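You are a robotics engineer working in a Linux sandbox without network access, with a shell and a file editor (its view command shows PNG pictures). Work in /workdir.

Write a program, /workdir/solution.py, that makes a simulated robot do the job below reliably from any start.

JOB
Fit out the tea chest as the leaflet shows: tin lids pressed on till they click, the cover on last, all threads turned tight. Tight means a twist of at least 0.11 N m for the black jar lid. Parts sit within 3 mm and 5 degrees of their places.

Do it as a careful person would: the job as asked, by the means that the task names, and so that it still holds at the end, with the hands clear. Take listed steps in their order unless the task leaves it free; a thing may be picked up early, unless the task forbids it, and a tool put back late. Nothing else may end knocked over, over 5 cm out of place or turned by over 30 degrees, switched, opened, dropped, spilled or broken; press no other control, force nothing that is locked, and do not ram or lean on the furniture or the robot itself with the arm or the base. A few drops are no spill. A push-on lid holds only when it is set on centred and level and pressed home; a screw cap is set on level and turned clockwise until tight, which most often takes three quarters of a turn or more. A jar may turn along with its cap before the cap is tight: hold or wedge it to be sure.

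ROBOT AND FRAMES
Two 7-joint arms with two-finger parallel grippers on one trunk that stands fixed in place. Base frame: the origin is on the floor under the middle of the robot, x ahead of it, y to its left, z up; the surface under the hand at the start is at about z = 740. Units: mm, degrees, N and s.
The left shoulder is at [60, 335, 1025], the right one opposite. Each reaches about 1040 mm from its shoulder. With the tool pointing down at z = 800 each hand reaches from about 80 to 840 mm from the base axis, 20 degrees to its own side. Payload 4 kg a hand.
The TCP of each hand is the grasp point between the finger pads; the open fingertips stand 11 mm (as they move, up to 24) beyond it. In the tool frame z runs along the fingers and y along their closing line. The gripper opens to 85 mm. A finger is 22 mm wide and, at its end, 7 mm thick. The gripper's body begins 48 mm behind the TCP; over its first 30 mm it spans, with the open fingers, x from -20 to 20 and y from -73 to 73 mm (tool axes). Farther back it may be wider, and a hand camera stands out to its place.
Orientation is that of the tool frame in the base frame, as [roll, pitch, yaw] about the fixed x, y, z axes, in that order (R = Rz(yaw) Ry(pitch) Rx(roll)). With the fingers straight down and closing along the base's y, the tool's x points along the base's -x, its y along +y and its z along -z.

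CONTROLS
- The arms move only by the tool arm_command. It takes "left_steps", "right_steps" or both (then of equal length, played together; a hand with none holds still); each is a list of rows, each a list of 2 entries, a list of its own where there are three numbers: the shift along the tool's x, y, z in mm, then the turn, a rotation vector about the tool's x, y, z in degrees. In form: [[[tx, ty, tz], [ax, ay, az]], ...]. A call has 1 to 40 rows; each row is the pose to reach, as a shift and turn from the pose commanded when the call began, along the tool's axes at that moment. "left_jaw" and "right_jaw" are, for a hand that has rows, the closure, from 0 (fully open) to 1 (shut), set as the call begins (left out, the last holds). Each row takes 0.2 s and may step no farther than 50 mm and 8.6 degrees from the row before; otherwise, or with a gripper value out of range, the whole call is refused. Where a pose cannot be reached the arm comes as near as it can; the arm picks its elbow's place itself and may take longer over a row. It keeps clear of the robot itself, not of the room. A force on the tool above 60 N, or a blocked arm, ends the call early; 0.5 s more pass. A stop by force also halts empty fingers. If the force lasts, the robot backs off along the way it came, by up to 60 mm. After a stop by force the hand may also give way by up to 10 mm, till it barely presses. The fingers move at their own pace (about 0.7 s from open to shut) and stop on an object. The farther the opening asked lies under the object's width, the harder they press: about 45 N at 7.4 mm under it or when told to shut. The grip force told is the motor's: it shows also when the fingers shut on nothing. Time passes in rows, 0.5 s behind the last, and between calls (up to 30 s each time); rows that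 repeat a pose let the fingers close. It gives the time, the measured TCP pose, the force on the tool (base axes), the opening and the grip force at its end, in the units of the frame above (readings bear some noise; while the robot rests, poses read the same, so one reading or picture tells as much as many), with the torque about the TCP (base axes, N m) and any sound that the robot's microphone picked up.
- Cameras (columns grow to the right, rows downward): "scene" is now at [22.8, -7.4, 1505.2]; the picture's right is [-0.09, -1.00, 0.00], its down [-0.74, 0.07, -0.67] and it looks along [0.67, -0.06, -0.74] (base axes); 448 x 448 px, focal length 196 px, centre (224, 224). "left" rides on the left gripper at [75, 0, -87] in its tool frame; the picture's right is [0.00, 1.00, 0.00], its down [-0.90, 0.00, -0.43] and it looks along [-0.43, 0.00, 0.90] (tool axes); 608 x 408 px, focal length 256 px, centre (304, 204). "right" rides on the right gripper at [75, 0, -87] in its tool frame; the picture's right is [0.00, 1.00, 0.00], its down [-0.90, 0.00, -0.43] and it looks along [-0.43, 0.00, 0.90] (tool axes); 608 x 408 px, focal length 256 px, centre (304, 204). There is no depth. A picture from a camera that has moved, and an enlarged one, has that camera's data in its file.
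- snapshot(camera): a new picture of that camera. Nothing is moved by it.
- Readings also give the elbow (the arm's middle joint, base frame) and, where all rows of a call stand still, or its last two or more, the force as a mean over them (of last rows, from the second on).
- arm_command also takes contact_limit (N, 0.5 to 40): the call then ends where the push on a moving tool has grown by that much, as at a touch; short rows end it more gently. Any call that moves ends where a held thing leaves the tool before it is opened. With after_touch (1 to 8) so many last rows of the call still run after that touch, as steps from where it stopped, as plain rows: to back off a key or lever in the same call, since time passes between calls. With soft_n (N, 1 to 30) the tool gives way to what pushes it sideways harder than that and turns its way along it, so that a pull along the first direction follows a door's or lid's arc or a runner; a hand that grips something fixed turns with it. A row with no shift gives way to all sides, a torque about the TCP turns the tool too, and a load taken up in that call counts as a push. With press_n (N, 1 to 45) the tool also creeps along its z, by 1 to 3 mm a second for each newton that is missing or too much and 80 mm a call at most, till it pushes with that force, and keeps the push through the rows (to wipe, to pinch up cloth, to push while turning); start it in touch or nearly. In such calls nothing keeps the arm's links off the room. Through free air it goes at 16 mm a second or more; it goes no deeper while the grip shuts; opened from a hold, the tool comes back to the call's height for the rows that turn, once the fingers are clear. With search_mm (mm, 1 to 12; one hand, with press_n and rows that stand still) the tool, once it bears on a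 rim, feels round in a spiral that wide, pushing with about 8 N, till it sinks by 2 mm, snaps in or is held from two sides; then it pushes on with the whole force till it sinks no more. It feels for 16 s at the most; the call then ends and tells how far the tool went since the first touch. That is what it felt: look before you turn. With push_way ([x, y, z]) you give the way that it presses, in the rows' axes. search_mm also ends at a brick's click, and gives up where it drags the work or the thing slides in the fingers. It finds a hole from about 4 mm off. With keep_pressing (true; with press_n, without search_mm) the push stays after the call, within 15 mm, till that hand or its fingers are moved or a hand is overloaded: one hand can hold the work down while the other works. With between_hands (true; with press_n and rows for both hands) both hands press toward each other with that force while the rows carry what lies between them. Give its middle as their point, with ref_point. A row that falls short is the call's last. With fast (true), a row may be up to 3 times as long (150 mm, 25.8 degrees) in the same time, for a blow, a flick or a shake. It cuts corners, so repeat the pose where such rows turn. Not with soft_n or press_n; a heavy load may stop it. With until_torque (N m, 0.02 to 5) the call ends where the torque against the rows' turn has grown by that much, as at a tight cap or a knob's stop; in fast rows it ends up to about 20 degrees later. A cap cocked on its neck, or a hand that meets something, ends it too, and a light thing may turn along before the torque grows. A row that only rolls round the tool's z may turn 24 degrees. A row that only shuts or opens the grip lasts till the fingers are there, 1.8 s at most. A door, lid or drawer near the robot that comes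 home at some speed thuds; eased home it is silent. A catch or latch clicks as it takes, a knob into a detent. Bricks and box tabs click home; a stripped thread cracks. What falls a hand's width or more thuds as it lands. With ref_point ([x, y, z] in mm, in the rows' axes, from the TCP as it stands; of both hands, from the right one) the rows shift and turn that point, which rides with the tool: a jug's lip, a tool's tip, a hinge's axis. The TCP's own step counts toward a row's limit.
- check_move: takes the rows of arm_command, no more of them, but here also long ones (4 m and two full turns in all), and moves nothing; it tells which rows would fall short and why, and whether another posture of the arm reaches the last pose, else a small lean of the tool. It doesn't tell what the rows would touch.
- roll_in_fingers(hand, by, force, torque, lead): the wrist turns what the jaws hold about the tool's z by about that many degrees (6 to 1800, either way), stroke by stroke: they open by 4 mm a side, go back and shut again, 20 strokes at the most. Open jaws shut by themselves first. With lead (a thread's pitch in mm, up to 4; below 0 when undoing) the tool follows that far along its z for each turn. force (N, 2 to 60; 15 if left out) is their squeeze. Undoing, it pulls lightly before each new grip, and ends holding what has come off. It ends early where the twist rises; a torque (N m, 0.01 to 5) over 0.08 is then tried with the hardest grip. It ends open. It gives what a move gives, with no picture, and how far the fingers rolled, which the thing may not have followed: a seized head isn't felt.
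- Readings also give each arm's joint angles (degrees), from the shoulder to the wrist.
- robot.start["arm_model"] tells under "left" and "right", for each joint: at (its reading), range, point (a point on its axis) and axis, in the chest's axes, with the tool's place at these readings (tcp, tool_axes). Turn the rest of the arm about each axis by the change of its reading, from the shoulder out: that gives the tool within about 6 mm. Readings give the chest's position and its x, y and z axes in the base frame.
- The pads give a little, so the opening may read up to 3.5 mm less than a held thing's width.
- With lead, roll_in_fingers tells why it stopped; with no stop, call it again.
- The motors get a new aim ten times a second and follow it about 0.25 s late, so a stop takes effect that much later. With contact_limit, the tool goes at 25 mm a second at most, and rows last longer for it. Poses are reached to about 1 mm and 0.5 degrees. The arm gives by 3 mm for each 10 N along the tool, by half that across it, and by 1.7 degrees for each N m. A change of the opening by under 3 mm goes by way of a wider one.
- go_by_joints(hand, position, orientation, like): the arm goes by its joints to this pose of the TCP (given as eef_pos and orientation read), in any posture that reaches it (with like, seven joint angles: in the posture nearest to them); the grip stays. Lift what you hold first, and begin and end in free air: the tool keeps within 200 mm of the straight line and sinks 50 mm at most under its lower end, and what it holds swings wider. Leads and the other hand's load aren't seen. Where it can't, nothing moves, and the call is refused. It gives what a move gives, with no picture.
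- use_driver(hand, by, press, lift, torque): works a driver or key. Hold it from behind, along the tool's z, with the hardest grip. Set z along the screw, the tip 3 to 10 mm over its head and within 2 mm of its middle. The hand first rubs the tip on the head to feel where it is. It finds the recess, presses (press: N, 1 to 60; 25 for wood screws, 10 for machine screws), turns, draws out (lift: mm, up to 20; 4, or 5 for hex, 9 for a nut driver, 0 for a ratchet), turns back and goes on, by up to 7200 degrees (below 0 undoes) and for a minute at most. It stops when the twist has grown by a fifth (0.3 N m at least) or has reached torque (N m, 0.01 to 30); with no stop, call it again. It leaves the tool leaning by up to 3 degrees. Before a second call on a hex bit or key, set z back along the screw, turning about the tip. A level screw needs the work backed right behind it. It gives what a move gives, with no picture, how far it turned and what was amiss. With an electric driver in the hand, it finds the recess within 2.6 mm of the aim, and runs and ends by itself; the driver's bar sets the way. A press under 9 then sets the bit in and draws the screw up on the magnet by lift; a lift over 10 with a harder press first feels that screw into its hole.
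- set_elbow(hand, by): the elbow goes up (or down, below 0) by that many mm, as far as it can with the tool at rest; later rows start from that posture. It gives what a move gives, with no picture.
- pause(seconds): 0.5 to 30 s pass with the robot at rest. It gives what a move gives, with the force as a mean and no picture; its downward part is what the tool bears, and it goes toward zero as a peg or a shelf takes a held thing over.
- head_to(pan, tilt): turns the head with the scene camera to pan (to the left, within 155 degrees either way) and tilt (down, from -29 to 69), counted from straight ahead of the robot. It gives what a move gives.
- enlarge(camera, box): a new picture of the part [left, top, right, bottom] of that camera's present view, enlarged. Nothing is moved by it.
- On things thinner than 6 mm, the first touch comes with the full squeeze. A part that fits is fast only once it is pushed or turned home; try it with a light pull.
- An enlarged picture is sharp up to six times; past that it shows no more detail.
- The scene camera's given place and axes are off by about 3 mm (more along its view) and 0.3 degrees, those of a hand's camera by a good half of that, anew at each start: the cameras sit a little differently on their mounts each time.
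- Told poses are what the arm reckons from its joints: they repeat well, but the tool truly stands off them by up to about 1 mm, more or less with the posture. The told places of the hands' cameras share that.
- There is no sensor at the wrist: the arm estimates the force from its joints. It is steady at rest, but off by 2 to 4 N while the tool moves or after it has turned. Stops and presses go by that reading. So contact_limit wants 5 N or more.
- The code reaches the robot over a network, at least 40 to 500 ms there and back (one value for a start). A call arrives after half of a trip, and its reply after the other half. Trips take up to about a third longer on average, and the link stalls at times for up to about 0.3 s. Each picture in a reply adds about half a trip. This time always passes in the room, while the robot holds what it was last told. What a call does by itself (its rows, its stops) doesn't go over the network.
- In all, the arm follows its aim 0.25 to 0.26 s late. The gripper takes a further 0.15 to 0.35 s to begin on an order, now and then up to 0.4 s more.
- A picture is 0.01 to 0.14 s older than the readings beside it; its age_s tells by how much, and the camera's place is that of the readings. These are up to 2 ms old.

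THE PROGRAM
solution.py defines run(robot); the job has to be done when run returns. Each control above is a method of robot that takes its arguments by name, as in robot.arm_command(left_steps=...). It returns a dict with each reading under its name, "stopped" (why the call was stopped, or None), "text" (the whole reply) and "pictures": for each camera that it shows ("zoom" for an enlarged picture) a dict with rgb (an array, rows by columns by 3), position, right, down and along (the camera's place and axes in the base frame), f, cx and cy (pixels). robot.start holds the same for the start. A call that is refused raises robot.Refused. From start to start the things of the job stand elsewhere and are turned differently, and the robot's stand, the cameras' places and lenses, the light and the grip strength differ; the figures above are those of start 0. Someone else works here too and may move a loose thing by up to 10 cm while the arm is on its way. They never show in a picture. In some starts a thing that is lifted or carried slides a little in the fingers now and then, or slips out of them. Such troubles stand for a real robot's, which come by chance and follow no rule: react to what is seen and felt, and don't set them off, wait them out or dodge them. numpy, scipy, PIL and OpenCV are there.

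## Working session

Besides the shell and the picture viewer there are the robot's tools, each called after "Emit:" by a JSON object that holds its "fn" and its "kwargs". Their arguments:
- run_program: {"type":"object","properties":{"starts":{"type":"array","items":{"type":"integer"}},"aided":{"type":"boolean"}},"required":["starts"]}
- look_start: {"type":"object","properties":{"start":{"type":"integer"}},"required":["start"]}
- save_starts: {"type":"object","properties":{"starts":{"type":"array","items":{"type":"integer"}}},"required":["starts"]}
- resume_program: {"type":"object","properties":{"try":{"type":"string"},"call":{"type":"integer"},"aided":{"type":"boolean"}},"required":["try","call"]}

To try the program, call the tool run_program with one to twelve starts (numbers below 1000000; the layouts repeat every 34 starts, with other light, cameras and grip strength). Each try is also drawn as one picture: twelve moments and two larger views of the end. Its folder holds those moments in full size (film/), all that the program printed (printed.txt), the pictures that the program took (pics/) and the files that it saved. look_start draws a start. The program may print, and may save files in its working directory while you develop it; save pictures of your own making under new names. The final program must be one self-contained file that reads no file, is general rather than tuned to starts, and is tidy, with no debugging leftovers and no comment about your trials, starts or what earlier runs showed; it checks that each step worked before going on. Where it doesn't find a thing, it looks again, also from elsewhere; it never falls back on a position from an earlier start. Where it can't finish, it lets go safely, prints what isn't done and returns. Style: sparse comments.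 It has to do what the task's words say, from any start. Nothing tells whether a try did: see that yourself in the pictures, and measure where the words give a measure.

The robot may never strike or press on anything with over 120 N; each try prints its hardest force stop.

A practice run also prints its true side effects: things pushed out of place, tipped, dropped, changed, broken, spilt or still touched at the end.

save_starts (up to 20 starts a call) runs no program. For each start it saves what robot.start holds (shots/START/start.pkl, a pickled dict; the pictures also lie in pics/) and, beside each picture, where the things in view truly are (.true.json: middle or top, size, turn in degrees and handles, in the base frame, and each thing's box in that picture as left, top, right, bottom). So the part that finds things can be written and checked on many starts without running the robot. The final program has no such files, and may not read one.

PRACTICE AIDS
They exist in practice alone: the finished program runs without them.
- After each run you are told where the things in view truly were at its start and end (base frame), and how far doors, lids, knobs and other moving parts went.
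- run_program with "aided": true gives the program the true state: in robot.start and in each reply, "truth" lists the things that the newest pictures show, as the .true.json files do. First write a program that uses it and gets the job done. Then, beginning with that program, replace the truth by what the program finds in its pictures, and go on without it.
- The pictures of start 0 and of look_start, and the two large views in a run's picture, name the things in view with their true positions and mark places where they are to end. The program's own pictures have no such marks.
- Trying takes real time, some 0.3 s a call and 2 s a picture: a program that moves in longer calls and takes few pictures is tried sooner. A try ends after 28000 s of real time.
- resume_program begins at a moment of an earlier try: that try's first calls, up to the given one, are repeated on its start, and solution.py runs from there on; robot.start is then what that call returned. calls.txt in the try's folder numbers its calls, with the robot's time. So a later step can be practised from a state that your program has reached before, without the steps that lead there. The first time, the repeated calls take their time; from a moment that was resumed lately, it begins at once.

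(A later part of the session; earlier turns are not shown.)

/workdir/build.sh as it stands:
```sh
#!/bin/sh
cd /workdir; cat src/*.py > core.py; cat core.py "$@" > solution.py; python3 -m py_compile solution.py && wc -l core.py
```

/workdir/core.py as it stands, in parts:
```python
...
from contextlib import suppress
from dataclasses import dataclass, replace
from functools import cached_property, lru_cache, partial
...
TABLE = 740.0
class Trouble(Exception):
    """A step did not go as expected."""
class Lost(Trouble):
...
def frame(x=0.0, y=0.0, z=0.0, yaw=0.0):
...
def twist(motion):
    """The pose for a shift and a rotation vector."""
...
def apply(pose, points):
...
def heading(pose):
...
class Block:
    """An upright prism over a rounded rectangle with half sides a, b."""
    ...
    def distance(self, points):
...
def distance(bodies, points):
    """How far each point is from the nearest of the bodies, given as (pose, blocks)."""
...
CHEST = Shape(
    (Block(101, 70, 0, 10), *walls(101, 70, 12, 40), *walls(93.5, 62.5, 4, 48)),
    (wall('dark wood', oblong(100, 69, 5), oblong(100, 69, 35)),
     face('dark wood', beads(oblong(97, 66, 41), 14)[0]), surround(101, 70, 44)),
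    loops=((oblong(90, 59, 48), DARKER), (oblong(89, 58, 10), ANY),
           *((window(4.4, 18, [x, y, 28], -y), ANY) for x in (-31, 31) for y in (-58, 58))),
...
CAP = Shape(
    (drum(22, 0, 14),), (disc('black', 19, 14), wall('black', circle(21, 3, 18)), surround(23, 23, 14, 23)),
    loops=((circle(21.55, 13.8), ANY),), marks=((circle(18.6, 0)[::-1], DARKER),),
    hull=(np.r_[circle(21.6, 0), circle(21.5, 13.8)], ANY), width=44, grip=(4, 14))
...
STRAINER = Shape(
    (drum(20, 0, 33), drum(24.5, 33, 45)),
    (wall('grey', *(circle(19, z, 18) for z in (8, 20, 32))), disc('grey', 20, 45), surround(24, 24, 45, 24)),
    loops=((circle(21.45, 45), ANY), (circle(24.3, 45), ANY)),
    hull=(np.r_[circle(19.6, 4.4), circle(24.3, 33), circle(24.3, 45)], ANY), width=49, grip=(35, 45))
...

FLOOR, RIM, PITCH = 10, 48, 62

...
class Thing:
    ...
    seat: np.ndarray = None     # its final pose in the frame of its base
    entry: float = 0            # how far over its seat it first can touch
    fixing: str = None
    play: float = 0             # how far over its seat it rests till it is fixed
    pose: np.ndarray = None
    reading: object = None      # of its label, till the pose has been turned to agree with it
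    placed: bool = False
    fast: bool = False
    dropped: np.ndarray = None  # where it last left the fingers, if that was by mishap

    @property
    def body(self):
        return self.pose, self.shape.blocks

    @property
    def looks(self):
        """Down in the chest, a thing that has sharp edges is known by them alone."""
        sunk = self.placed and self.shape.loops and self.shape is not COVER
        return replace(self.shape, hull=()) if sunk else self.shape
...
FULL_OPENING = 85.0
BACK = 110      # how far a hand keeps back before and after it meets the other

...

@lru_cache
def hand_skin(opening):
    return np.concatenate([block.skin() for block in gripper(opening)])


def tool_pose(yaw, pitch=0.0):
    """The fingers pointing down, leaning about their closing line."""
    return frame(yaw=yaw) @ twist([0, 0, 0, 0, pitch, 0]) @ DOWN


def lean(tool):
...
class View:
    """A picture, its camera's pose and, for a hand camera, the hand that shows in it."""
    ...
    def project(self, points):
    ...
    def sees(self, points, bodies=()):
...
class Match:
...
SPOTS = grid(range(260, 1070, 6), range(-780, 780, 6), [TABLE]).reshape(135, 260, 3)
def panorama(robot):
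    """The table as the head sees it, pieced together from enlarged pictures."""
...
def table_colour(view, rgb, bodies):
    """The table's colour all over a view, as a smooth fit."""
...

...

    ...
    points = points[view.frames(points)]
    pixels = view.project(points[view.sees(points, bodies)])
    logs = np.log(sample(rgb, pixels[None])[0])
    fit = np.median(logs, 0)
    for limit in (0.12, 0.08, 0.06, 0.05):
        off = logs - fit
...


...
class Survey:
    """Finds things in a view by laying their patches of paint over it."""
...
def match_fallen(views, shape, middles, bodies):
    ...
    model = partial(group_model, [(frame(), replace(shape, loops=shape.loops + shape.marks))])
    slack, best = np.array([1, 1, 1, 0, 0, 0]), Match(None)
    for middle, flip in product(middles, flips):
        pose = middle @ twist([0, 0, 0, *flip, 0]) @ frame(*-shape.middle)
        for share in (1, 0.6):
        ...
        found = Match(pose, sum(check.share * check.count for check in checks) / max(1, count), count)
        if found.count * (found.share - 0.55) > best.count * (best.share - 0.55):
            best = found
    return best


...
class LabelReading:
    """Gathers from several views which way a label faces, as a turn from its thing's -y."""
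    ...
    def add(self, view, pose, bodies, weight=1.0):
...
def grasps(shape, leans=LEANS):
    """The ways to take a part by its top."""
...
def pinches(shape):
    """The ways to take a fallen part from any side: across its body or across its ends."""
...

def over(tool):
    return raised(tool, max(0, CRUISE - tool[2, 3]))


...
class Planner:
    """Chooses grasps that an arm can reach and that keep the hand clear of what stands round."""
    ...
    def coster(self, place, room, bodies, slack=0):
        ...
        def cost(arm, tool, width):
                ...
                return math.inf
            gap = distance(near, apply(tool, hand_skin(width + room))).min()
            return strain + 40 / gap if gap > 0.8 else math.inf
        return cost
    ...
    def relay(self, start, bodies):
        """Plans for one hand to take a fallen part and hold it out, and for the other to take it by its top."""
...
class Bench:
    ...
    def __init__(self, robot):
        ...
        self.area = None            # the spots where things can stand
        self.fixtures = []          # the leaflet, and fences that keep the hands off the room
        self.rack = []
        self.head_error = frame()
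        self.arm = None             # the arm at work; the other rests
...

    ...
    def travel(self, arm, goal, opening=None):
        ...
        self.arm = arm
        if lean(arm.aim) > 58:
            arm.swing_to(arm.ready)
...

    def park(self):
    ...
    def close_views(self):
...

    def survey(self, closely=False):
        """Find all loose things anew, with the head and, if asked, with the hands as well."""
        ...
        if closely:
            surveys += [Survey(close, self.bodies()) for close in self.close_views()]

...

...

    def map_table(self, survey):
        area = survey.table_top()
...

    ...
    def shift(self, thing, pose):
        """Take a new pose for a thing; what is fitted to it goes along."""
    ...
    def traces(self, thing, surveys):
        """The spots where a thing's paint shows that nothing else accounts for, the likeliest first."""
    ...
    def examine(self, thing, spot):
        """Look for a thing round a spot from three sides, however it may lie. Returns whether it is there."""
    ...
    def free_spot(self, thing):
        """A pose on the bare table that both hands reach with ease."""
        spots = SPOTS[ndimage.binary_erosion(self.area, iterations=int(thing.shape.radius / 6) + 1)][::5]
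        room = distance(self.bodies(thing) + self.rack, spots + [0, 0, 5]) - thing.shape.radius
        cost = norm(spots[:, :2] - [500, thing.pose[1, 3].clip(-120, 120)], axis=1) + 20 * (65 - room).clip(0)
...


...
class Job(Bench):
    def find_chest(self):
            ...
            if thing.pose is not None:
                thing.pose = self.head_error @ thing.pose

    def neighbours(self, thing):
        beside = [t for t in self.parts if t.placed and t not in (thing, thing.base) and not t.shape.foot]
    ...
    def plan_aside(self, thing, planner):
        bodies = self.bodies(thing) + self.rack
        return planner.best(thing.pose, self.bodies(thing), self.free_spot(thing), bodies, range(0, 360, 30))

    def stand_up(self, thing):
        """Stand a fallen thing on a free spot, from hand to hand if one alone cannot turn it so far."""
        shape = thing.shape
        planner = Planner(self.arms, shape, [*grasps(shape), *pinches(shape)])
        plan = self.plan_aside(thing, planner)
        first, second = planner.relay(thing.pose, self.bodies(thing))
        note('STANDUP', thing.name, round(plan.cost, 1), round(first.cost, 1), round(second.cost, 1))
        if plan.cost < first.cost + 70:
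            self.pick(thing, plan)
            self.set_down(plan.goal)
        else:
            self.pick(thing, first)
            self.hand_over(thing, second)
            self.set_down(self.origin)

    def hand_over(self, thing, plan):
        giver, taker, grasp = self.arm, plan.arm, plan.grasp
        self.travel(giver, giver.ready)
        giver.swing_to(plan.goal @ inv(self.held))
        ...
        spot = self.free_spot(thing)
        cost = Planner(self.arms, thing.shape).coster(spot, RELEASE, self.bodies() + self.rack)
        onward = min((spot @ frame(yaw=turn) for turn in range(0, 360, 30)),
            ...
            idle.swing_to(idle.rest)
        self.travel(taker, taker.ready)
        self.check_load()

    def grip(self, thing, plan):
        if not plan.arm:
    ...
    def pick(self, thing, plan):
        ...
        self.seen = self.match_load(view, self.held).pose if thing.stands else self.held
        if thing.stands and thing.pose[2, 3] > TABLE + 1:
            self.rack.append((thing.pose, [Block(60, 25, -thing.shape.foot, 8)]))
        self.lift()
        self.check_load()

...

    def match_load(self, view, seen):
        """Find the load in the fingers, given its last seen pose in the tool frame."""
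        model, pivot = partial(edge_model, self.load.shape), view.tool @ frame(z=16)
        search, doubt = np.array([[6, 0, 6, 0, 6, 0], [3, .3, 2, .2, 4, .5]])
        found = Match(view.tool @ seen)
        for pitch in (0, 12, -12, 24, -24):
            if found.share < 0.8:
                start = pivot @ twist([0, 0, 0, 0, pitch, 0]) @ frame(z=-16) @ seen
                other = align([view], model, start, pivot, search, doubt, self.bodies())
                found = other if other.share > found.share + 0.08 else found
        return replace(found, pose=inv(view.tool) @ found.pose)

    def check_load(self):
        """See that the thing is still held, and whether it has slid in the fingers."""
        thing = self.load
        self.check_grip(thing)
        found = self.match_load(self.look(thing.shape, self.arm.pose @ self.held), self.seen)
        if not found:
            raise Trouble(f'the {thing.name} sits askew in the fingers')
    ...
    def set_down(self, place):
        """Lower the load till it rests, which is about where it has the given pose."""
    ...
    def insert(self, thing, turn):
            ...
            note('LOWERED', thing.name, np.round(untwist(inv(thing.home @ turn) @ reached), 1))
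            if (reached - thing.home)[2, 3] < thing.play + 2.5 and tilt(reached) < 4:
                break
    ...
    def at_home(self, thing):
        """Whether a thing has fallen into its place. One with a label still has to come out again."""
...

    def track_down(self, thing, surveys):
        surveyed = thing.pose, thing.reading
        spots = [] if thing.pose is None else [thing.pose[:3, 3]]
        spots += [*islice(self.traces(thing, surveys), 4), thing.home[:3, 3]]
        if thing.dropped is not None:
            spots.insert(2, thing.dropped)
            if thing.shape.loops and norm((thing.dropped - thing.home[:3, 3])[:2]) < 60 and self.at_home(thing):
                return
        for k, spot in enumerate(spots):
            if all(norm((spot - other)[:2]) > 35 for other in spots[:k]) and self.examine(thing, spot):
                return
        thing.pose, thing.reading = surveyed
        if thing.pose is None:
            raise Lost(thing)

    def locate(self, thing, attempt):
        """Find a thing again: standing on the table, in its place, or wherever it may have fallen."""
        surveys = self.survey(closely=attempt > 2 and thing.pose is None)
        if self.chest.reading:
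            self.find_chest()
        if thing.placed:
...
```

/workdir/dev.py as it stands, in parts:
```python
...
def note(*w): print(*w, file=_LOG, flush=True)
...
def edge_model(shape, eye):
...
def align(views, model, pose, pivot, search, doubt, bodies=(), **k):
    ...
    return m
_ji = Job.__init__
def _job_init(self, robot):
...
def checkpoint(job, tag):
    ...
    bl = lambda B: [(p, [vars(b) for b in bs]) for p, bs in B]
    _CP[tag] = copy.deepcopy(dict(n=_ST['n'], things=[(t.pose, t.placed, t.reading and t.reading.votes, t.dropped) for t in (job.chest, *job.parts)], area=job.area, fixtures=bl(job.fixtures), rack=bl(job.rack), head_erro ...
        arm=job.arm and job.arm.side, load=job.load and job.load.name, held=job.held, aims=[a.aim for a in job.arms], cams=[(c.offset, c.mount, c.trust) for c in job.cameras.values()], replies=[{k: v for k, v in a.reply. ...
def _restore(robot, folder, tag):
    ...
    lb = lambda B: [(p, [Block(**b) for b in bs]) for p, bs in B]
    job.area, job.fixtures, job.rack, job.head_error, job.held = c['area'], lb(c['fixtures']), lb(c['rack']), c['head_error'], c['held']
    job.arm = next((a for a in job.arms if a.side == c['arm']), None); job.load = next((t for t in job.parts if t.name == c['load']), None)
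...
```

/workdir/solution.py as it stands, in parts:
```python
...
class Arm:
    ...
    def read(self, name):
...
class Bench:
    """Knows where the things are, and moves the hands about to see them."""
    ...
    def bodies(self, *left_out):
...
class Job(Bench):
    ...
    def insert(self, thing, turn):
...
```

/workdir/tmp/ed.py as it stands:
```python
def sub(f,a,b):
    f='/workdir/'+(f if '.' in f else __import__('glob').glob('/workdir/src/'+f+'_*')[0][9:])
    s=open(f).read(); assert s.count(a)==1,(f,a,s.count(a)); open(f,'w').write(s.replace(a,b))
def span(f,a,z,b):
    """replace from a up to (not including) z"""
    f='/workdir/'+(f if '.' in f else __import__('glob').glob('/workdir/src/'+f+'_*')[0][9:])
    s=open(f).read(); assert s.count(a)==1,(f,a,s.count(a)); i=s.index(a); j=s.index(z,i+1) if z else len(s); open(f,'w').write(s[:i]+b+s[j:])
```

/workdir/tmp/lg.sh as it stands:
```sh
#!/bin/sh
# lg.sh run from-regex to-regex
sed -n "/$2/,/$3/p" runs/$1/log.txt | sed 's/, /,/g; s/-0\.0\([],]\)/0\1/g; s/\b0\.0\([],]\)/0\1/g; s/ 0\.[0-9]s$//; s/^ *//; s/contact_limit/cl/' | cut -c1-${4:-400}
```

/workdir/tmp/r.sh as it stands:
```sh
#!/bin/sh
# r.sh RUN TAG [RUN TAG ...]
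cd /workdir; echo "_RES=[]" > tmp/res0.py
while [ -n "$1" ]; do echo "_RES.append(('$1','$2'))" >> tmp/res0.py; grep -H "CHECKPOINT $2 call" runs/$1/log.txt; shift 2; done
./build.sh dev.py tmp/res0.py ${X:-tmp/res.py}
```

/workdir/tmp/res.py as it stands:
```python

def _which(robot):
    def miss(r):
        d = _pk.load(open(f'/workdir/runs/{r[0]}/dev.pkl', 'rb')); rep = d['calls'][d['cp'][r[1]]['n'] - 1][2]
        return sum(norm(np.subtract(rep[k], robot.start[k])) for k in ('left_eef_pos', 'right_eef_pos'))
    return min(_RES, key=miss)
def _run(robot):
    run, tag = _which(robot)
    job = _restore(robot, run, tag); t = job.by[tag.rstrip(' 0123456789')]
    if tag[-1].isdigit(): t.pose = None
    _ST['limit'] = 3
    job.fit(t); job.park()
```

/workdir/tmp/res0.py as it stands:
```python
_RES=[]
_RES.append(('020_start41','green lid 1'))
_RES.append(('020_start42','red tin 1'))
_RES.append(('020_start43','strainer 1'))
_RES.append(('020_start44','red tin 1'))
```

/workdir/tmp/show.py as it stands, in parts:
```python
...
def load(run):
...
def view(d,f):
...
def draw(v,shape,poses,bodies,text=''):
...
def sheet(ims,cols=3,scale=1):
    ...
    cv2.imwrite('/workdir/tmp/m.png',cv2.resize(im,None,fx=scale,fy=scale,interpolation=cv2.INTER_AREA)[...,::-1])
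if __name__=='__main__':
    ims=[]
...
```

```bash
cd /workdir && python3 - <<'E'
import sys; sys.path.insert(0,'tmp')
from ed import *
sub('dev.py','_ji = Job.__init__','''_EX = []; _VIEWS = []; _TRK = []
_bl = lambda B: [(p, [vars(b) for b in bs]) for p, bs in B]
_pv = lambda v: dict(idx=v.idx, cam=v.pose, tool=v.tool, hand=_bl(v.hand))
def _tname(n):
    w = n.split()
    return {'strainer': 'strainer basket', 'cover': 'chest cover'}.get(n) or ('short divider' if 'short' in n else f'{w[0]} tea tin' if w[-1] == 'tin' else f'{w[0]} tin lid' if w[-1] == 'lid' and len(w) == 2 else n)
_lk = Bench.look
def _look(self, *a, **k):
    v = _lk(self, *a, **k); _VIEWS.append(dict(_pv(v), wide=not a)); return v
Bench.look = _look
_ex = Bench.examine
def _examine(self, thing, spot, *a):
    n = len(_VIEWS); e = dict(name=thing.name, spot=np.array(spot), bodies=_bl(self.bodies(thing)), poses={t.name: (t.pose, t.placed) for t in (self.chest, *self.parts)})
    try: return _ex(self, thing, spot, *a)
    finally: _EX.append(dict(e, views=_VIEWS[n:], out=thing.pose, truth=[t for k, t in _ST['truth'].items() if k.startswith(_tname(thing.name))]))
Bench.examine = _examine
_td = Job.track_down
def _track(self, thing, surveys):
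    v = surveys[0].view
    _TRK.append(dict(name=thing.name, dropped=thing.dropped, head=dict(png=cv2.imencode('.png', np.uint8(v.rgb))[1], pose=v.pose, focal=v.focal, centre=v.centre), area=self.area, poses={t.name: (t.pose, t.placed) for t in (self.chest, *self.parts)}, truth=dict(_ST['truth']), rack=_bl(self.rack), fixtures=_bl(self.fixtures)))
    return _td(self, thing, surveys)
Job.track_down = _track
_ji = Job.__init__''')
sub('dev.py','cp=_CP)','cp=_CP, ex=_EX, trk=_TRK)')
E
cat > tmp/replay.py <<'E'
"""replay a run offline with the same code, to record more"""
import sys,os,pickle,glob,cv2
run=sys.argv[1]; src=open(sys.argv[2]).read()
d=pickle.load(open(f'/workdir/runs/{run}/dev.pkl','rb'))
files=sorted((f for f in glob.glob(f'/workdir/runs/{run}/pics/*.png') if not f.split('/')[-1].startswith('000_')),key=lambda f:int(f.split('/')[-1].split('_')[0]))[-len(d['pics']):]
class R:
    class Refused(Exception): pass
    start=d['start']; n=0
    def __getattr__(s,name):
        def call(**kw):
            nm,k,rep=d['calls'][s.n]; s.n+=1
            assert nm==name,(s.n,nm,name)
            if isinstance(rep,str): raise s.Refused(rep)
            return dict(rep,pictures={c:dict(p,rgb=cv2.imread(files[p['idx']])[...,::-1].copy()) for c,p in rep['pictures'].items()})
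        return call
os.makedirs(f'/tmp/rp/{run}',exist_ok=True); os.chdir(f'/tmp/rp/{run}')
import types; m=types.ModuleType('sol'); sys.modules['sol']=m; exec(src,m.__dict__); r=R(); m.run(r)
e=pickle.load(open('dev.pkl','rb')); d['ex'],d['trk']=e['ex'],e['trk']; print(run,r.n,len(d['calls']),len(e['ex']))
try: pickle.dump(d,open(f'/workdir/runs/{run}/dev.pkl','wb'))
except Exception as x: print(x)
E
./build.sh dev.py tmp/inj.py; cp solution.py /tmp/sol025.py; export OMP_NUM_THREADS=1; time (ls runs | grep ^025 | xargs -P2 -I{} python3 tmp/replay.py {} /tmp/sol025.py 2>&1 | grep -E '^025|denied')
```

```text
1840 core.py
Still running in the background as job /tmp/bash_jobs.1000/64a00a2a5c65 (pid 7237).
```

```bash
cd /workdir && tmp/lg.sh 025_start50 'CHECKPOINT long divider 1' 'CHECKPOINT long divider 2' 150 | sed -n '/STANDUP/,/TROUBLE/p'; tmp/lg.sh 025_start50 'CHECKPOINT long divider 7' 'xxx' 300 | tail -5 | head -3; tmp/lg.sh 025_start49 'CHECKPOINT right short divider 4' 'CHECKPOINT right short divider 5' 150 | sed -n '/STANDUP/,/TROUBLE/p'; cat /tmp/bash_jobs.1000/64a00a2a5c65/stdout
```

```text
STANDUP long divider inf 18.1 27.8
PLAN long divider 18.1 left 0
#45 t105.8 l  12 {'jaw': 0.39} [559.1,105.2,865.7] F [0.8,3.0,-2.3] w 52.0 0.0 q [13,80,-10,59,10]
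fit10 p26 long divider d [0.83,-0.33,1.04,0,0,0.09] at [611.1,99.5,792.7] -27.1 share 0.94 n 114 
#47 t107.5 l  4  [559.3,103.9,834.6] F [0,1.9,1.6] w 52.0 0.0 q [13,81,-10,55,10]
#48 t109.8 l  9 {'cl': 8} [558.6,104.9,804.2] F [-0.6,1.8,-2.2] w 52.0 0.0 q [12,83,-11,51,11]
fit11 p27 long divider d [-0.01,0.01,0.23,0,0,0.02] at [610.6,99.7,791.9] -27.1 share 0.88 n 104 
#50 t111.4 l  1 {'jaw': 0.67} [558.7,104.9,804.3] F [0,-0.1,-0.9] w 38.1 33.2 q [12,83,-11,51,11]
fit12 p28 long divider d [0.22,0.12,0.39,0,0,-0.17] at [610.8,99.8,792.1] -27.3 share 0.78 n 104 
#52 t113.2 l  5  [558.8,104.1,844.9] F [0.1,1.6,-4.8] w 38.1 33.7 q [13,81,-10,56,10]
fit13 p29 long divider HELD d [-0.37,-0.05,-0.04,0.01,0.14,0.08] at [610.1,99.3,832.5] -27.3 share 0.81 n 106 
#54 t116.4 l  12  [479.5,229.6,989.9] F [2.0,0.6,-1.9] w 38.1 33.6 q [26,94,-9,67,-18]
#55 t122.8 l go_by_joints 0 {'position': [452.00020275756805,12.908527721395716,944.5827490945687],'orientation': [90.09711953269662,-0.09557713374611
fit14 p30 long divider HELD d [-0.8,-0.08,0.52,0,-1.85,-0.05] at [499.2,-1.3,925.1] -1.7 share 0.21 n 108 BAD
fit15 p30 long divider HELD d [-3.28,0.02,-2.15,0.01,-6.37,-0.06] at [496.1,7.6,925.2] 5.7 share 0.16 n 106 BAD
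fit16 p30 long divider HELD d [3.27,-0.01,1.85,0,2.39,0.07] at [503.0,-9.2,925.2] -9.5 share 0.24 n 104 BAD
fit17 p30 long divider HELD d [2.11,0.04,1.91,-0.02,0.91,-0.22] at [496.2,18.7,925.1] 25.0 share 0.13 n 104 BAD
fit18 p30 long divider HELD d [6.09,-0.05,3.49,0,6.2,-0.07] at [504.6,-17.6,925.0] -17.7 share 0.21 n 106 BAD
TROUBLE the long divider sits askew in the fingers
STANDUP right short divider inf 12.8 27.7
PLAN right short divider 12.8 left 2
#211 t461.6 l  8 {'jaw': 0.39} [541.6,211.1,865.2] F [0.5,-0.6,0.8] w 52.2 0.1 q [32,94,-25,53,-79]
fit72 p102 left short divider d [0.17,-0.34,0.62,0,0,0] at [560.3,162.3,790.7] 90.2 share 0.93 n 114 
#213 t463.8 l  4  [542.0,210.8,834.7] F [0.3,0.7,-0.2] w 52.2 0.0 q [31,96,-27,49,-78]
#214 t466.4 l  9 {'cl': 8} [542.2,211.3,800.3] F [-0.3,-0.7,0.8] w 52.2 0.1 q [28,97,-30,45,-75]
fit73 p103 left short divider d [0.32,-0.17,-0.18,0,0,-0.1] at [560.5,162.3,789.9] 90.1 share 0.93 n 80 
#216 t468.3 l  1 {'jaw': 0.67} [542.3,210.6,800.9] F [0.2,-1.0,1.0] w 46.6 32.4 q [28,97,-30,45,-75]
TROUBLE the right short divider is not in the fingers
1840 core.py
```

```bash
cd /workdir && python3 tmp/show.py 025_start50 13 14 && cp tmp/m.png tmp/m1.png; grep -B6 -m1 'askew' runs/025_start49/log.txt | cut -c1-120 | head -3; N=$(grep -B5 -m1 'askew' runs/025_start49/log.txt | head -1 | sed -E 's/ *fit([0-9]+).*/\1/'); python3 tmp/show.py 025_start49 $N 73; python3 -c "
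import cv2,numpy as np
a=cv2.imread('tmp/m1.png');b=cv2.imread('tmp/m.png');w=a.shape[1]*2//3 if a.shape[1]>1200 else a.shape[1]
cv2.imwrite('tmp/m.png',np.vstack([a[:,:w],b[:,:w]]))"; tail -12 runs/025_start50/log.txt | cut -c1-330 | grep -m2 -B1 TROUBLE
```

```text
  #105 t207.1 l go_by_joints 0 {'position': [452.7292970075043, 16.4514025073176, 944.6549579581662], 'orientation': [89
    fit35 p49 left short divider HELD d [-5.69, -0.03, -1.47, -0.0, -4.13, 0.0] at [494.5, -1.4, 925.0] -4.0 share 0.20 
    fit36 p49 left short divider HELD d [-6.51, -0.01, -2.84, -0.0, -2.76, 0.03] at [493.3, 10.9, 925.1] 9.4 share 0.19 
    fit110 p130 long divider HELD d [5.02, -0.07, 2.63, 0.01, 4.62, -0.11] at [502.9, -18.1, 924.8] 160.5 share 0.15 n 108 BAD 0.1s
TROUBLE the long divider sits askew in the fingers
--
  #262 t646.6 l  11  [563.2, 105.5, 893.2] F [-0.3, -0.2, -0.8] w 28.0 0.0 q [5, 77, -5, 62, 8] heard: thud stopped in row 11 (left hand): the held thing left the tool; the commanded pose is now the measured one
TROUBLE the left arm did not get through
```

View /workdir/tmp/m.png

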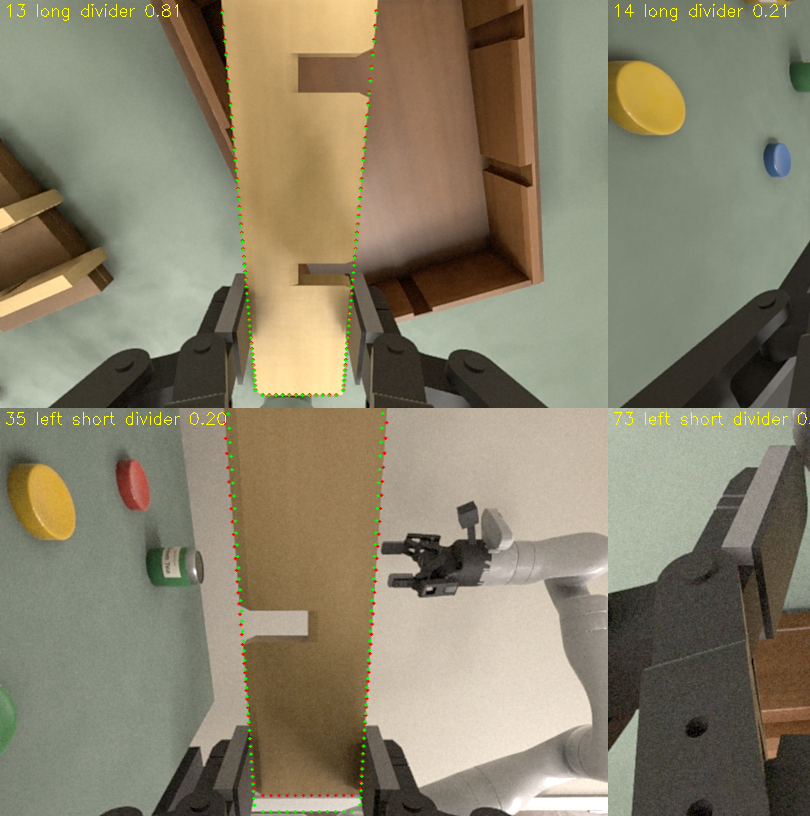

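```bash
cd /workdir && cat /tmp/bash_jobs.1000/64a00a2a5c65/stdout; cat > tmp/xv.py <<'E'
from show import *
import time
np.set_printoptions(suppress=True,linewidth=200)
_D={}
def ld(r):
    if r not in _D: _D[r]=load(r)
    return _D[r]
def head(t):
    h=t['head']; return View(dict(rgb=cv2.imdecode(h['png'],1),f=h['focal'],cx=h['centre'][0]+.5,cy=h['centre'][1]+.5),h['pose'])
def truth(e): return min(e['truth'],key=lambda t:norm(np.subtract(t['centre'],e['spot'])),default=None)
if __name__=='__main__':
    ims=[]
    for a in sys.argv[1:]:
        r,k=a.split(':'); d=ld(r)
        if k[0]=='h':
            im=np.uint8(head(d['trk'][int(k[1:])]).rgb)[...,::-1]; cv2.imwrite('/workdir/tmp/m.png',im); sys.exit()
        e=d['ex'][int(k)]; t=truth(e); print(a,e['name'],e['spot'].round(),t and (t['centre'],t['tilt']),[n for n,(p,_) in e['poses'].items() if p is None])
        ims+=[draw(view(d,v),SH[e['name']],[],[],a) for v in e['views'] if v['wide']][:1]
    sheet(ims,3,.7)
E
cd tmp; python3 xv.py 025_start47:2 025_start45:0; python3 - <<'E'
from xv import *
for r,k in (('025_start47',1),('025_start45',0),('025_start48',-1)):
    t=ld(r)['trk'][k]; print(r,t['name'],t['dropped'])
    for n in ('drip cup','strainer','black jar lid','green tin'):
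        p=t['poses'][n][0]; T=t['truth'].get({'strainer':'strainer basket','green tin':'green tea tin'}.get(n,n)); print('  ',n,p is not None and p[:2,3].round(),T and (T['centre'],T['tilt']))
E
python3 xv.py 025_start45:h0
```

```text
1840 core.py
025_start46 513 513 11
025_start47 199 199 5
025_start48 316 316 8
025_start49 294 294 7
025_start45 677 677 18
025_start50 265 265 6
025_start47:2 drip cup [518. 516. 740.] ([394.0, 312.0, 765.0], 0) ['drip cup']
025_start45:0 black jar lid [500. -36. 740.] None ['black jar lid']
025_start47 drip cup [397.4 318.5 873.8]
   drip cup [ 798. -315.] ([394.0, 312.0, 765.0], 0)
   strainer [397. 316.] ([506.0, 501.0, 762.0], 0)
   black jar lid [ 396. -160.] None
   green tin [ 649. -130.] ([650.0, -131.0, 770.0], 0)
025_start45 black jar lid [621.4 -36.6 855.5]
   drip cup [718.  -4.] ([718.0, -4.0, 775.0], 0)
   strainer [750. 437.] ([749.0, 437.0, 762.0], 0)
   black jar lid False None
   green tin [487. -38.] ([485.0, -38.0, 770.0], 0)
025_start48 drip cup [620.2  35.9 890.6]
   drip cup [1026. -532.] ([621.0, 37.0, 795.0], 44)
   strainer [640. 552.] ([637.0, 550.0, 762.0], 0)
   black jar lid [779. -49.] None
   green tin [753.  56.] ([753.0, 57.0, 770.0], 0)
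```

View /workdir/tmp/m.png

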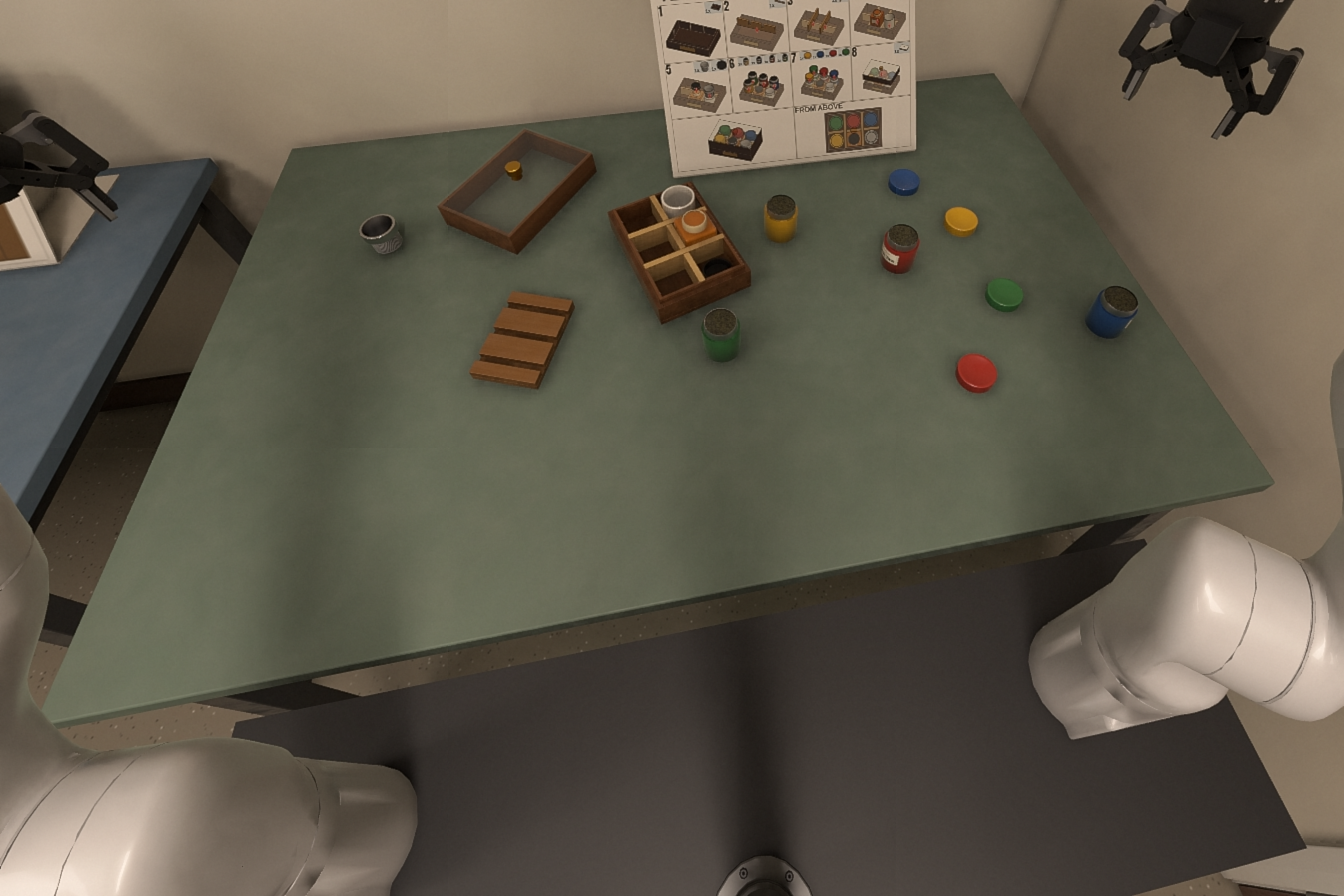

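```bash
cd /workdir/tmp && cat > e3.py <<'E'
from ed import *
span('g','    def survey(self, closely=False):','    def map_table','''    def survey(self, closely=False, afresh=False):
        """Find all loose things with the head and, if asked, with the hands; at first where they last stood."""
        self.park()
        view = panorama(self.robot)
        view.eye += self.head_error[:3, 3]
        surveys = [Survey(view)]
        if self.area is None:
            self.map_table(surveys[0])
        if closely:
            surveys += [Survey(close, self.bodies()) for close in self.close_views()]

        def find(shape, least, area):
            pose, rating = max((survey.find(shape, area) for survey in surveys), key=lambda found: found[1])
            if rating > least:
                note('FOUND', pose[:2, 3].round(), round(heading(pose)), round(rating, 2))
                return pose

        def explain(*things):
            for survey in surveys:
                survey.explain(np.concatenate([apply(t.pose, t.shape.skin) for t in things]))

        loose = sorted((t for t in self.parts if not t.placed), key=lambda t: t.shape in (CAP, STRAINER))
        fresh = loose + [self.chest] * (self.chest.pose is None)
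        if self.chest.pose is None or self.chest_moved:
            pose = find(CHEST, 0.36, self.area)
            if pose is None:
                raise Lost(self.chest)
            if self.chest.pose is None:
                self.chest.pose = pose
            self.shift(self.chest, pose @ frame(yaw=180 * (pose[:3, 0] @ self.chest.pose[:3, 0] < 0)))
            self.chest_moved = False
        explain(self.chest, *(t for t in self.parts if t.placed))
        searches = [(t, 0.5, norm(SPOTS[..., :2] - t.pose[:2, 3], axis=2) < 12)
                    for t in loose if t.pose is not None and t.dropped is None and not afresh]
        searches += [(t, least, self.area) for least, t in product((0.7, 0.36), loose)]
        for thing in loose:
            thing.pose = None
        for thing, least, area in searches:
            if thing.pose is None:
                thing.pose = find(thing.shape, least, area)
                if thing.pose is not None:
                    explain(thing)
        for thing in fresh:
            if thing.shape.label and thing.pose is not None:
                thing.reading = LabelReading(thing.shape.label)
                thing.reading.add(view, thing.pose, self.bodies(thing), 0.25)
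        return surveys

''')
sub('g','''        self.fixtures = []          # the leaflet, and fences that keep the hands off the room
        self.rack = []
''','''        self.fixtures = []          # the leaflet, the dividers' rack, and fences that keep the hands off the room
''')
sub('g','self.bodies(thing) + self.rack, spots','self.bodies(thing), spots')
sub('h','''                thing.pose = self.head_error @ thing.pose
''','''                thing.pose = self.head_error @ thing.pose
                self.fixtures += [(thing.pose, [RACK_SLOT])] * bool(thing.shape.foot)
''')
sub('b','FLOOR, RIM, PITCH = 10, 48, 62','RACK_SLOT = Block(52, 24, -8, 8)\nFLOOR, RIM, PITCH = 10, 48, 62')
sub('h','''        bodies = self.bodies(thing) + self.rack
        return planner.best(thing.pose, self.bodies(thing), self.free_spot(thing), bodies, range(0, 360, 30))''','''        bodies = self.bodies(thing)
        return planner.best(thing.pose, bodies, self.free_spot(thing), bodies, range(0, 360, 30))''')
sub('h','self.bodies() + self.rack)','self.bodies())')
sub('h','''        if thing.stands and thing.pose[2, 3] > TABLE + 1:
            self.rack.append((thing.pose, [Block(60, 25, -thing.shape.foot, 8)]))
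''','')
sub('h','''        surveys = self.survey(closely=attempt > 2 and thing.pose is None)''','''        surveys = self.survey(closely=attempt > 2 and thing.pose is None, afresh=attempt % 4 == 3)''')
span('h','    def track_down(self','    def locate','''    def track_down(self, thing, surveys):
        """Examine the spots where a thing may be. If that finds nothing, go by the survey."""
        surveyed, home = (thing.pose, thing.reading), thing.home[:3, 3]
        spots = [] if thing.pose is None else [thing.pose[:3, 3]]
        spots += [*islice(self.traces(thing, surveys), 4), home]
        if thing.dropped is not None:
            spots.append(thing.dropped)
            costs = np.arange(len(spots)) + norm((spots - thing.dropped)[:, :2], axis=1) / 70
            spots = [spots[k] for k in np.argsort(costs)]
            if thing.shape.loops and norm((thing.dropped - home)[:2]) < 60 and self.at_home(thing):
                return
        for k, spot in enumerate(spots):
            with suppress(Trouble):
                if all(norm((spot - other)[:2]) > 35 for other in spots[:k]) and self.examine(thing, spot):
                    return
        thing.pose, thing.reading = surveyed
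        if thing.pose is None:
            raise Lost(thing)

''')
sub('e','''    pixels = view.project(points[view.sees(points, bodies)])
''','''    pixels = view.project(points[view.sees(points, bodies)])
    if len(pixels) < 20:
        raise Trouble('the table is not in sight')
''')
sub('e','''        if found.count * (found.share - 0.55) > best.count * (best.share - 0.55):
            best = found''','''        clear = distance(bodies, apply(pose, shape.middle) + [0, 0, 5]) > 0
        if clear and found.count * (found.share - least) > best.count * (best.share - least):
            best = found''')
sub('e','''    slack, best = np.array([1, 1, 1, 0, 0, 0]), Match(None)
''','''    slack, best = np.array([1, 1, 1, 0, 0, 0]), Match(None)
    least = 0.55 if shape.height > 20 else 0.76
''')
sub('f','''            gap = distance(near, apply(tool, hand_skin(width + room))).min()
''','''            gap = distance(near, apply(tool, np.r_[hand_skin(width + room), fingertips(width)])).min()
''')
sub('c','''def tool_pose(yaw''','''@lru_cache
def fingertips(opening):
    return hand_skin(opening)[hand_skin(opening)[:, 2] > 0]


def tool_pose(yaw''')
span('h','    def match_load(self','    def check_load','''    def match_load(self, view, seen):
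        """Find the load in the fingers, given its last seen pose in the tool frame."""
        def model(eye):
            edges = edge_model(self.load.shape, eye)
            edges[2] *= lean(view.tool) < STEEP     # contrasts hold only against the table
            return edges

        pivot = view.tool @ frame(z=16)
        search, doubt = np.array([[6, 0, 6, 0, 6, 0], [3, .3, 2, .2, 4, .5]])
        found = align([view], model, view.tool @ seen, pivot, 0 * search, doubt, self.bodies())
        for pitch in (0, 12, -12, 24, -24):
            if found.share < (0.8 if pitch else 0.88):
                start = pivot @ twist([0, 0, 0, 0, pitch, 0]) @ frame(z=-16) @ seen
                other = align([view], model, start, pivot, search, doubt, self.bodies())
                found = other if other.share > found.share + 0.1 else found
        return replace(found, pose=inv(view.tool) @ found.pose)

''')
sub('g','lean(arm.aim) > 58','lean(arm.aim) > STEEP')
sub('c',"BACK = 110 ","STEEP = 58      # a hand that leans farther is moved by its joints\nBACK = 110 ")
sub('h',"< thing.play + 2.5 and tilt","< thing.play + (4 if thing.fixing else 2.5) and tilt")
span('h','    def stand_up(self','    def hand_over','''    def stand_up(self, thing):
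        """Stand a fallen thing on a free spot, from hand to hand if one alone cannot turn it so far."""
        options = [*grasps(thing.shape), *pinches(thing.shape)]
        for grasp, failed in product(options, thing.failed_grips):
            grasp.cost += 20 * same_hold(thing.pose @ grasp.pose, failed)
        planner = Planner(self.arms, thing.shape, options)
        plan = self.plan_aside(thing, planner)
        first, second = planner.relay(thing.pose, self.bodies(thing))
        note('STANDUP', thing.name, round(plan.cost, 1), round(first.cost, 1), round(second.cost, 1))
        if plan.cost > first.cost + 70:
            plan = first
        if plan.arm:
            thing.failed_grips.append(thing.pose @ plan.grasp.pose)
        self.pick(thing, plan)
        self.set_down(self.hand_over(thing, second) if plan is first else plan.goal)
        thing.failed_grips.pop()

''')
sub('h','''        self.travel(taker, taker.ready)
        self.check_load()
''','''        self.travel(taker, taker.ready)
        self.check_load()
        return onward
''')
sub('h','''    def hand_over(self, thing, plan):
''','''    def hand_over(self, thing, plan):
        """Pass the load to the other hand. Returns where that can set it down."""
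''')
sub('f','''def over(tool):''','''def same_hold(tool, other):
    tips = apply(tool, [0, 0, 15]) - apply(other, [0, 0, 15])
    return norm(tips) < 15 and abs(tool[:3, 1] @ other[:3, 1]) > 0.85 and tool[:3, 2] @ other[:3, 2] > 0.9


def over(tool):''')
sub('b','''    dropped: np.ndarray = None  # where it last left the fingers, if that was by mishap
''','''    dropped: np.ndarray = None  # where it last left the fingers, if that was by mishap
    failed_grips: list = field(default_factory=list)
''')
sub('a','import dataclass, replace','import dataclass, field, replace')
s=open('/workdir/dev.py').read()
s=s.replace(", rack=_bl(self.rack)","").replace("rack=bl(job.rack)","rack=[]").replace("job.area, job.fixtures, job.rack, job.head_error, job.held = c['area'], lb(c['fixtures']), lb(c['rack']),","job.area, job.fixtures, job.head_error, job.held = c['area'], lb(c['fixtures']) + lb(c['rack']),")
open('/workdir/dev.py','w').write(s)
E
python3 e3.py; cd ..; ./build.sh dev.py; python3 - <<'E'
import pickle
d=pickle.load(open('runs/025_start45/dev.pkl','rb'))
for p in d['pics']:
    t=[t for t in p['truth'] or [] if 'holder' in t['name']]
    if t: print({k:v for k,v in t[0].items() if k in('size','centre')}); break
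E
python3 tmp/slips.py runs/01[2-69]_* 2>&1 | tail -12 | cut -c1-200; grep -H -B1 'left the tool' runs/02[05]_*/log.txt | grep 'left the' | cut -c1-110 | grep -v jaw
```

```text
1871 core.py
012_start3 196 blue tin [('blue tea tin', [870.0, -159.0, 765.0], 17.0, 90)]
015_start12 241 green tin [('green tea tin', [655.0, -255.0, 770.0], -58.0, 0)]
015_start12 282 yellow lid [('yellow tin lid', [603.0, -532.0, 747.0], 135.0, 0)]
015_start2 252 green tin [('green tea tin', [551.0, -11.0, 770.0], -15.0, 180)]
016_start17 21 long divider [('long divider', [668.0, 156.0, 791.0], -95.0, 94)]
019_start39 202 yellow tin [('yellow tea tin', [344.0, 9.0, 765.0], 117.0, 90)]
019_start39 335 red tin 1 []
runs/020_start44/log.txt:  #373 t768.0 r  8  [452.3, -19.1, 889.3] F [-3.1, -0.9, 0.1] w 40.5 0.0 q [-21, 88, 
runs/025_start45/log.txt:  #196 t406.0 r  6  [497.5, -24.7, 831.9] F [-1.7, 0.8, 0.1] w 31.7 0.0 q [-39, 60, 3
runs/025_start45/log.txt:  #302 t709.1 r  6  [510.8, -159.9, 822.7] F [0.7, -1.0, 1.6] w 33.9 0.0 q [-43, 83, 
runs/025_start46/log.txt:  #143 t275.2 r  22 {'contact_limit': 7} [356.7, -60.2, 831.0] F [0.7, 0.3, -1.6] w 4
runs/025_start50/log.txt:  #262 t646.6 l  11  [563.2, 105.5, 893.2] F [-0.3, -0.2, -0.8] w 28.0 0.0 q [5, 77, 
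```

```bash
cd /workdir && tmp/r.sh 025_start48 'drip cup 1' 025_start49 'right short divider 1' 025_start50 'long divider 1' 019_start36 'cover 1'
```

```text
runs/025_start48/log.txt:CHECKPOINT drip cup 1 call 291
runs/025_start49/log.txt:CHECKPOINT right short divider 1 call 73
runs/025_start50/log.txt:CHECKPOINT long divider 1 call 25
runs/019_start36/log.txt:CHECKPOINT cover 1 call 422
1871 core.py
```

Emit:
{"fn": "resume_program", "kwargs": {"try": "025_start48", "call": 291, "aided": true}}

```text
start 48: the program ran to its end; ended at 702 s after 68 calls; force stops 0; side effects: none; picture: runs/026_start48/film.png
truly, at the start (base frame, mm): tea chest middle [572.0, 86.0, 764.0], turned -18.0 degrees; long divider middle [694.0, 328.0, 767.0], turned -94.0 degrees; short divider middle [652.0, 331.0, 767.0], turned -94.0 degrees; short divider middle [610.0, 334.0, 767.0], turned -94.0 degrees; green tea tin middle [753.0, 57.0, 770.0], turned 115.0 degrees; red tea tin middle [782.0, -283.0, 770.0], turned -20.0 degrees; blue tea tin middle [488.0, -269.0, 770.0], turned -119.0 degrees; yellow tea tin middle [677.0, -259.0, 770.0], turned -68.0 degrees; honey jar middle [671.0, -63.0, 770.0], turned 106.0 degrees; drip cup middle [534.0, 379.0, 765.0], turned 141.0 degrees; strainer basket middle [637.0, 550.0, 762.0], turned -20.0 degrees; chest cover middle [855.0, 228.0, 774.0], turned -18.0 degrees; green tin lid middle [420.0, -372.0, 747.0], turned 83.0 degrees; red tin lid middle [588.0, -354.0, 747.0], turned -132.0 degrees; blue tin lid middle [544.0, -106.0, 747.0], turned 47.0 degrees; yellow tin lid middle [568.0, -474.0, 747.0], turned 108.0 degrees
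truly, at the end (base frame, mm): tea chest middle [572.0, 86.0, 764.0], turned -18.0 degrees; long divider middle [572.0, 86.0, 769.0], turned 162.0 degrees; short divider middle [542.0, 96.0, 769.0], turned -108.0 degrees; short divider middle [602.0, 76.0, 769.0], turned -108.0 degrees; green tea tin middle [753.0, 57.0, 770.0], turned 115.0 degrees; red tea tin middle [782.0, -283.0, 770.0], turned -20.0 degrees; blue tea tin middle [488.0, -269.0, 770.0], turned -119.0 degrees; yellow tea tin middle [677.0, -259.0, 770.0], turned -68.0 degrees; honey jar middle [562.0, 57.0, 780.0], turned -19.0 degrees; drip cup middle [622.0, 37.0, 775.0], turned -46.0 degrees; strainer basket middle [637.0, 550.0, 762.0], turned -20.0 degrees; chest cover middle [855.0, 228.0, 774.0], turned -18.0 degrees; green tin lid middle [420.0, -372.0, 747.0], turned 83.0 degrees; red tin lid middle [588.0, -354.0, 747.0], turned -132.0 degrees; blue tin lid middle [544.0, -106.0, 747.0], turned 47.0 degrees; yellow tin lid middle [568.0, -474.0, 747.0], turned 108.0 degrees
```

Emit:
{"fn": "resume_program", "kwargs": {"try": "025_start49", "call": 73, "aided": true}}

```text
start 49: the program ran to its end; ended at 349 s after 86 calls; force stops 0; side effects: none; picture: runs/027_start49/film.png
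truly, at the start (base frame, mm): tea chest middle [567.0, 59.0, 764.0], turned -176.0 degrees; long divider middle [627.0, 343.0, 767.0], turned -94.0 degrees; short divider middle [585.0, 346.0, 767.0], turned -94.0 degrees; short divider middle [543.0, 349.0, 767.0], turned -94.0 degrees; green tea tin middle [483.0, -395.0, 770.0], turned 145.0 degrees; red tea tin middle [690.0, -183.0, 770.0], turned -103.0 degrees; blue tea tin middle [680.0, -253.0, 770.0], turned -90.0 degrees; yellow tea tin middle [609.0, -75.0, 770.0], turned -25.0 degrees; honey jar middle [745.0, 16.0, 770.0], turned 8.0 degrees; drip cup middle [799.0, 415.0, 765.0], turned 114.0 degrees; strainer basket middle [521.0, 216.0, 762.0], turned 167.0 degrees; chest cover middle [817.0, 235.0, 774.0], turned -148.0 degrees; green tin lid middle [426.0, -77.0, 747.0], turned 139.0 degrees; red tin lid middle [574.0, -361.0, 747.0], turned -110.0 degrees; blue tin lid middle [734.0, -364.0, 747.0], turned 45.0 degrees; yellow tin lid middle [546.0, -197.0, 747.0], turned -121.0 degrees
truly, at the end (base frame, mm): tea chest middle [567.0, 59.0, 764.0], turned -176.0 degrees; long divider middle [567.0, 58.0, 769.0], turned 4.0 degrees; short divider middle [598.0, 60.0, 769.0], turned -86.0 degrees; short divider middle [537.0, 56.0, 769.0], turned 94.0 degrees; green tea tin middle [483.0, -395.0, 770.0], turned 145.0 degrees; red tea tin middle [690.0, -183.0, 770.0], turned -103.0 degrees; blue tea tin middle [680.0, -253.0, 770.0], turned -90.0 degrees; yellow tea tin middle [609.0, -75.0, 770.0], turned -25.0 degrees; honey jar middle [745.0, 16.0, 770.0], turned 8.0 degrees; drip cup middle [799.0, 415.0, 765.0], turned 114.0 degrees; strainer basket middle [523.0, 219.0, 762.0],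 turned 163.0 degrees; chest cover middle [817.0, 235.0, 774.0], turned -148.0 degrees; green tin lid middle [426.0, -77.0, 747.0], turned 139.0 degrees; red tin lid middle [574.0, -361.0, 747.0], turned -110.0 degrees; blue tin lid middle [734.0, -364.0, 747.0], turned 45.0 degrees; yellow tin lid middle [546.0, -197.0, 747.0], turned -121.0 degrees
```

Emit:
{"fn": "resume_program", "kwargs": {"try": "025_start50", "call": 25, "aided": true}}

```text
start 50: the program ran to its end; ended at 159 s after 48 calls; force stops 0; side effects: chest long is still touched; picture: runs/028_start50/film.png
truly, at the start (base frame, mm): tea chest middle [585.0, 48.0, 764.0], turned -6.0 degrees; long divider middle [689.0, 282.0, 767.0], turned -93.0 degrees; short divider middle [647.0, 285.0, 767.0], turned -93.0 degrees; short divider middle [605.0, 287.0, 767.0], turned -93.0 degrees; green tea tin middle [534.0, -397.0, 770.0], turned 63.0 degrees; red tea tin middle [684.0, -122.0, 770.0], turned 120.0 degrees; blue tea tin middle [775.0, -259.0, 770.0], turned -37.0 degrees; yellow tea tin middle [637.0, -288.0, 770.0], turned -161.0 degrees; honey jar middle [768.0, -8.0, 770.0], turned 131.0 degrees; drip cup middle [551.0, 432.0, 765.0], turned -95.0 degrees; strainer basket middle [427.0, 182.0, 762.0], turned -67.0 degrees; chest cover middle [860.0, 287.0, 774.0], turned -122.0 degrees; green tin lid middle [675.0, -383.0, 747.0], turned 26.0 degrees; red tin lid middle [731.0, -527.0, 747.0], turned 62.0 degrees; blue tin lid middle [423.0, -266.0, 747.0], turned -1.0 degrees; yellow tin lid middle [514.0, -105.0, 747.0], turned -38.0 degrees
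truly, at the end (base frame, mm): tea chest middle [585.0, 48.0, 764.0], turned -6.0 degrees; long divider middle [226.0, 360.0, 846.0], turned 180.0 degrees; short divider middle [647.0, 285.0, 767.0], turned -93.0 degrees; short divider middle [605.0, 287.0, 767.0], turned -93.0 degrees; green tea tin middle [534.0, -397.0, 770.0], turned 63.0 degrees; red tea tin middle [684.0, -122.0, 770.0], turned 120.0 degrees; blue tea tin middle [775.0, -259.0, 770.0], turned -37.0 degrees; yellow tea tin middle [637.0, -288.0, 770.0], turned -161.0 degrees; honey jar middle [768.0, -8.0, 770.0], turned 131.0 degrees; drip cup middle [551.0, 432.0, 765.0], turned -95.0 degrees; strainer basket middle [427.0, 182.0, 762.0], turned -67.0 degrees; chest cover middle [860.0, 287.0, 774.0], turned -122.0 degrees; green tin lid middle [675.0, -383.0, 747.0], turned 26.0 degrees; red tin lid middle [731.0, -527.0, 747.0], turned 62.0 degrees; blue tin lid middle [423.0, -266.0, 747.0], turned -1.0 degrees; yellow tin lid middle [514.0, -105.0, 747.0], turned -38.0 degrees
 _ST['troubles'] > _ST.get('limit', 99): raise RuntimeError('too many troubles')
                                               ^^^^^^^^^^^^^^^^^^^^^^^^^^^^^^^^^^^^^^^
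RuntimeError: too many troubles
```

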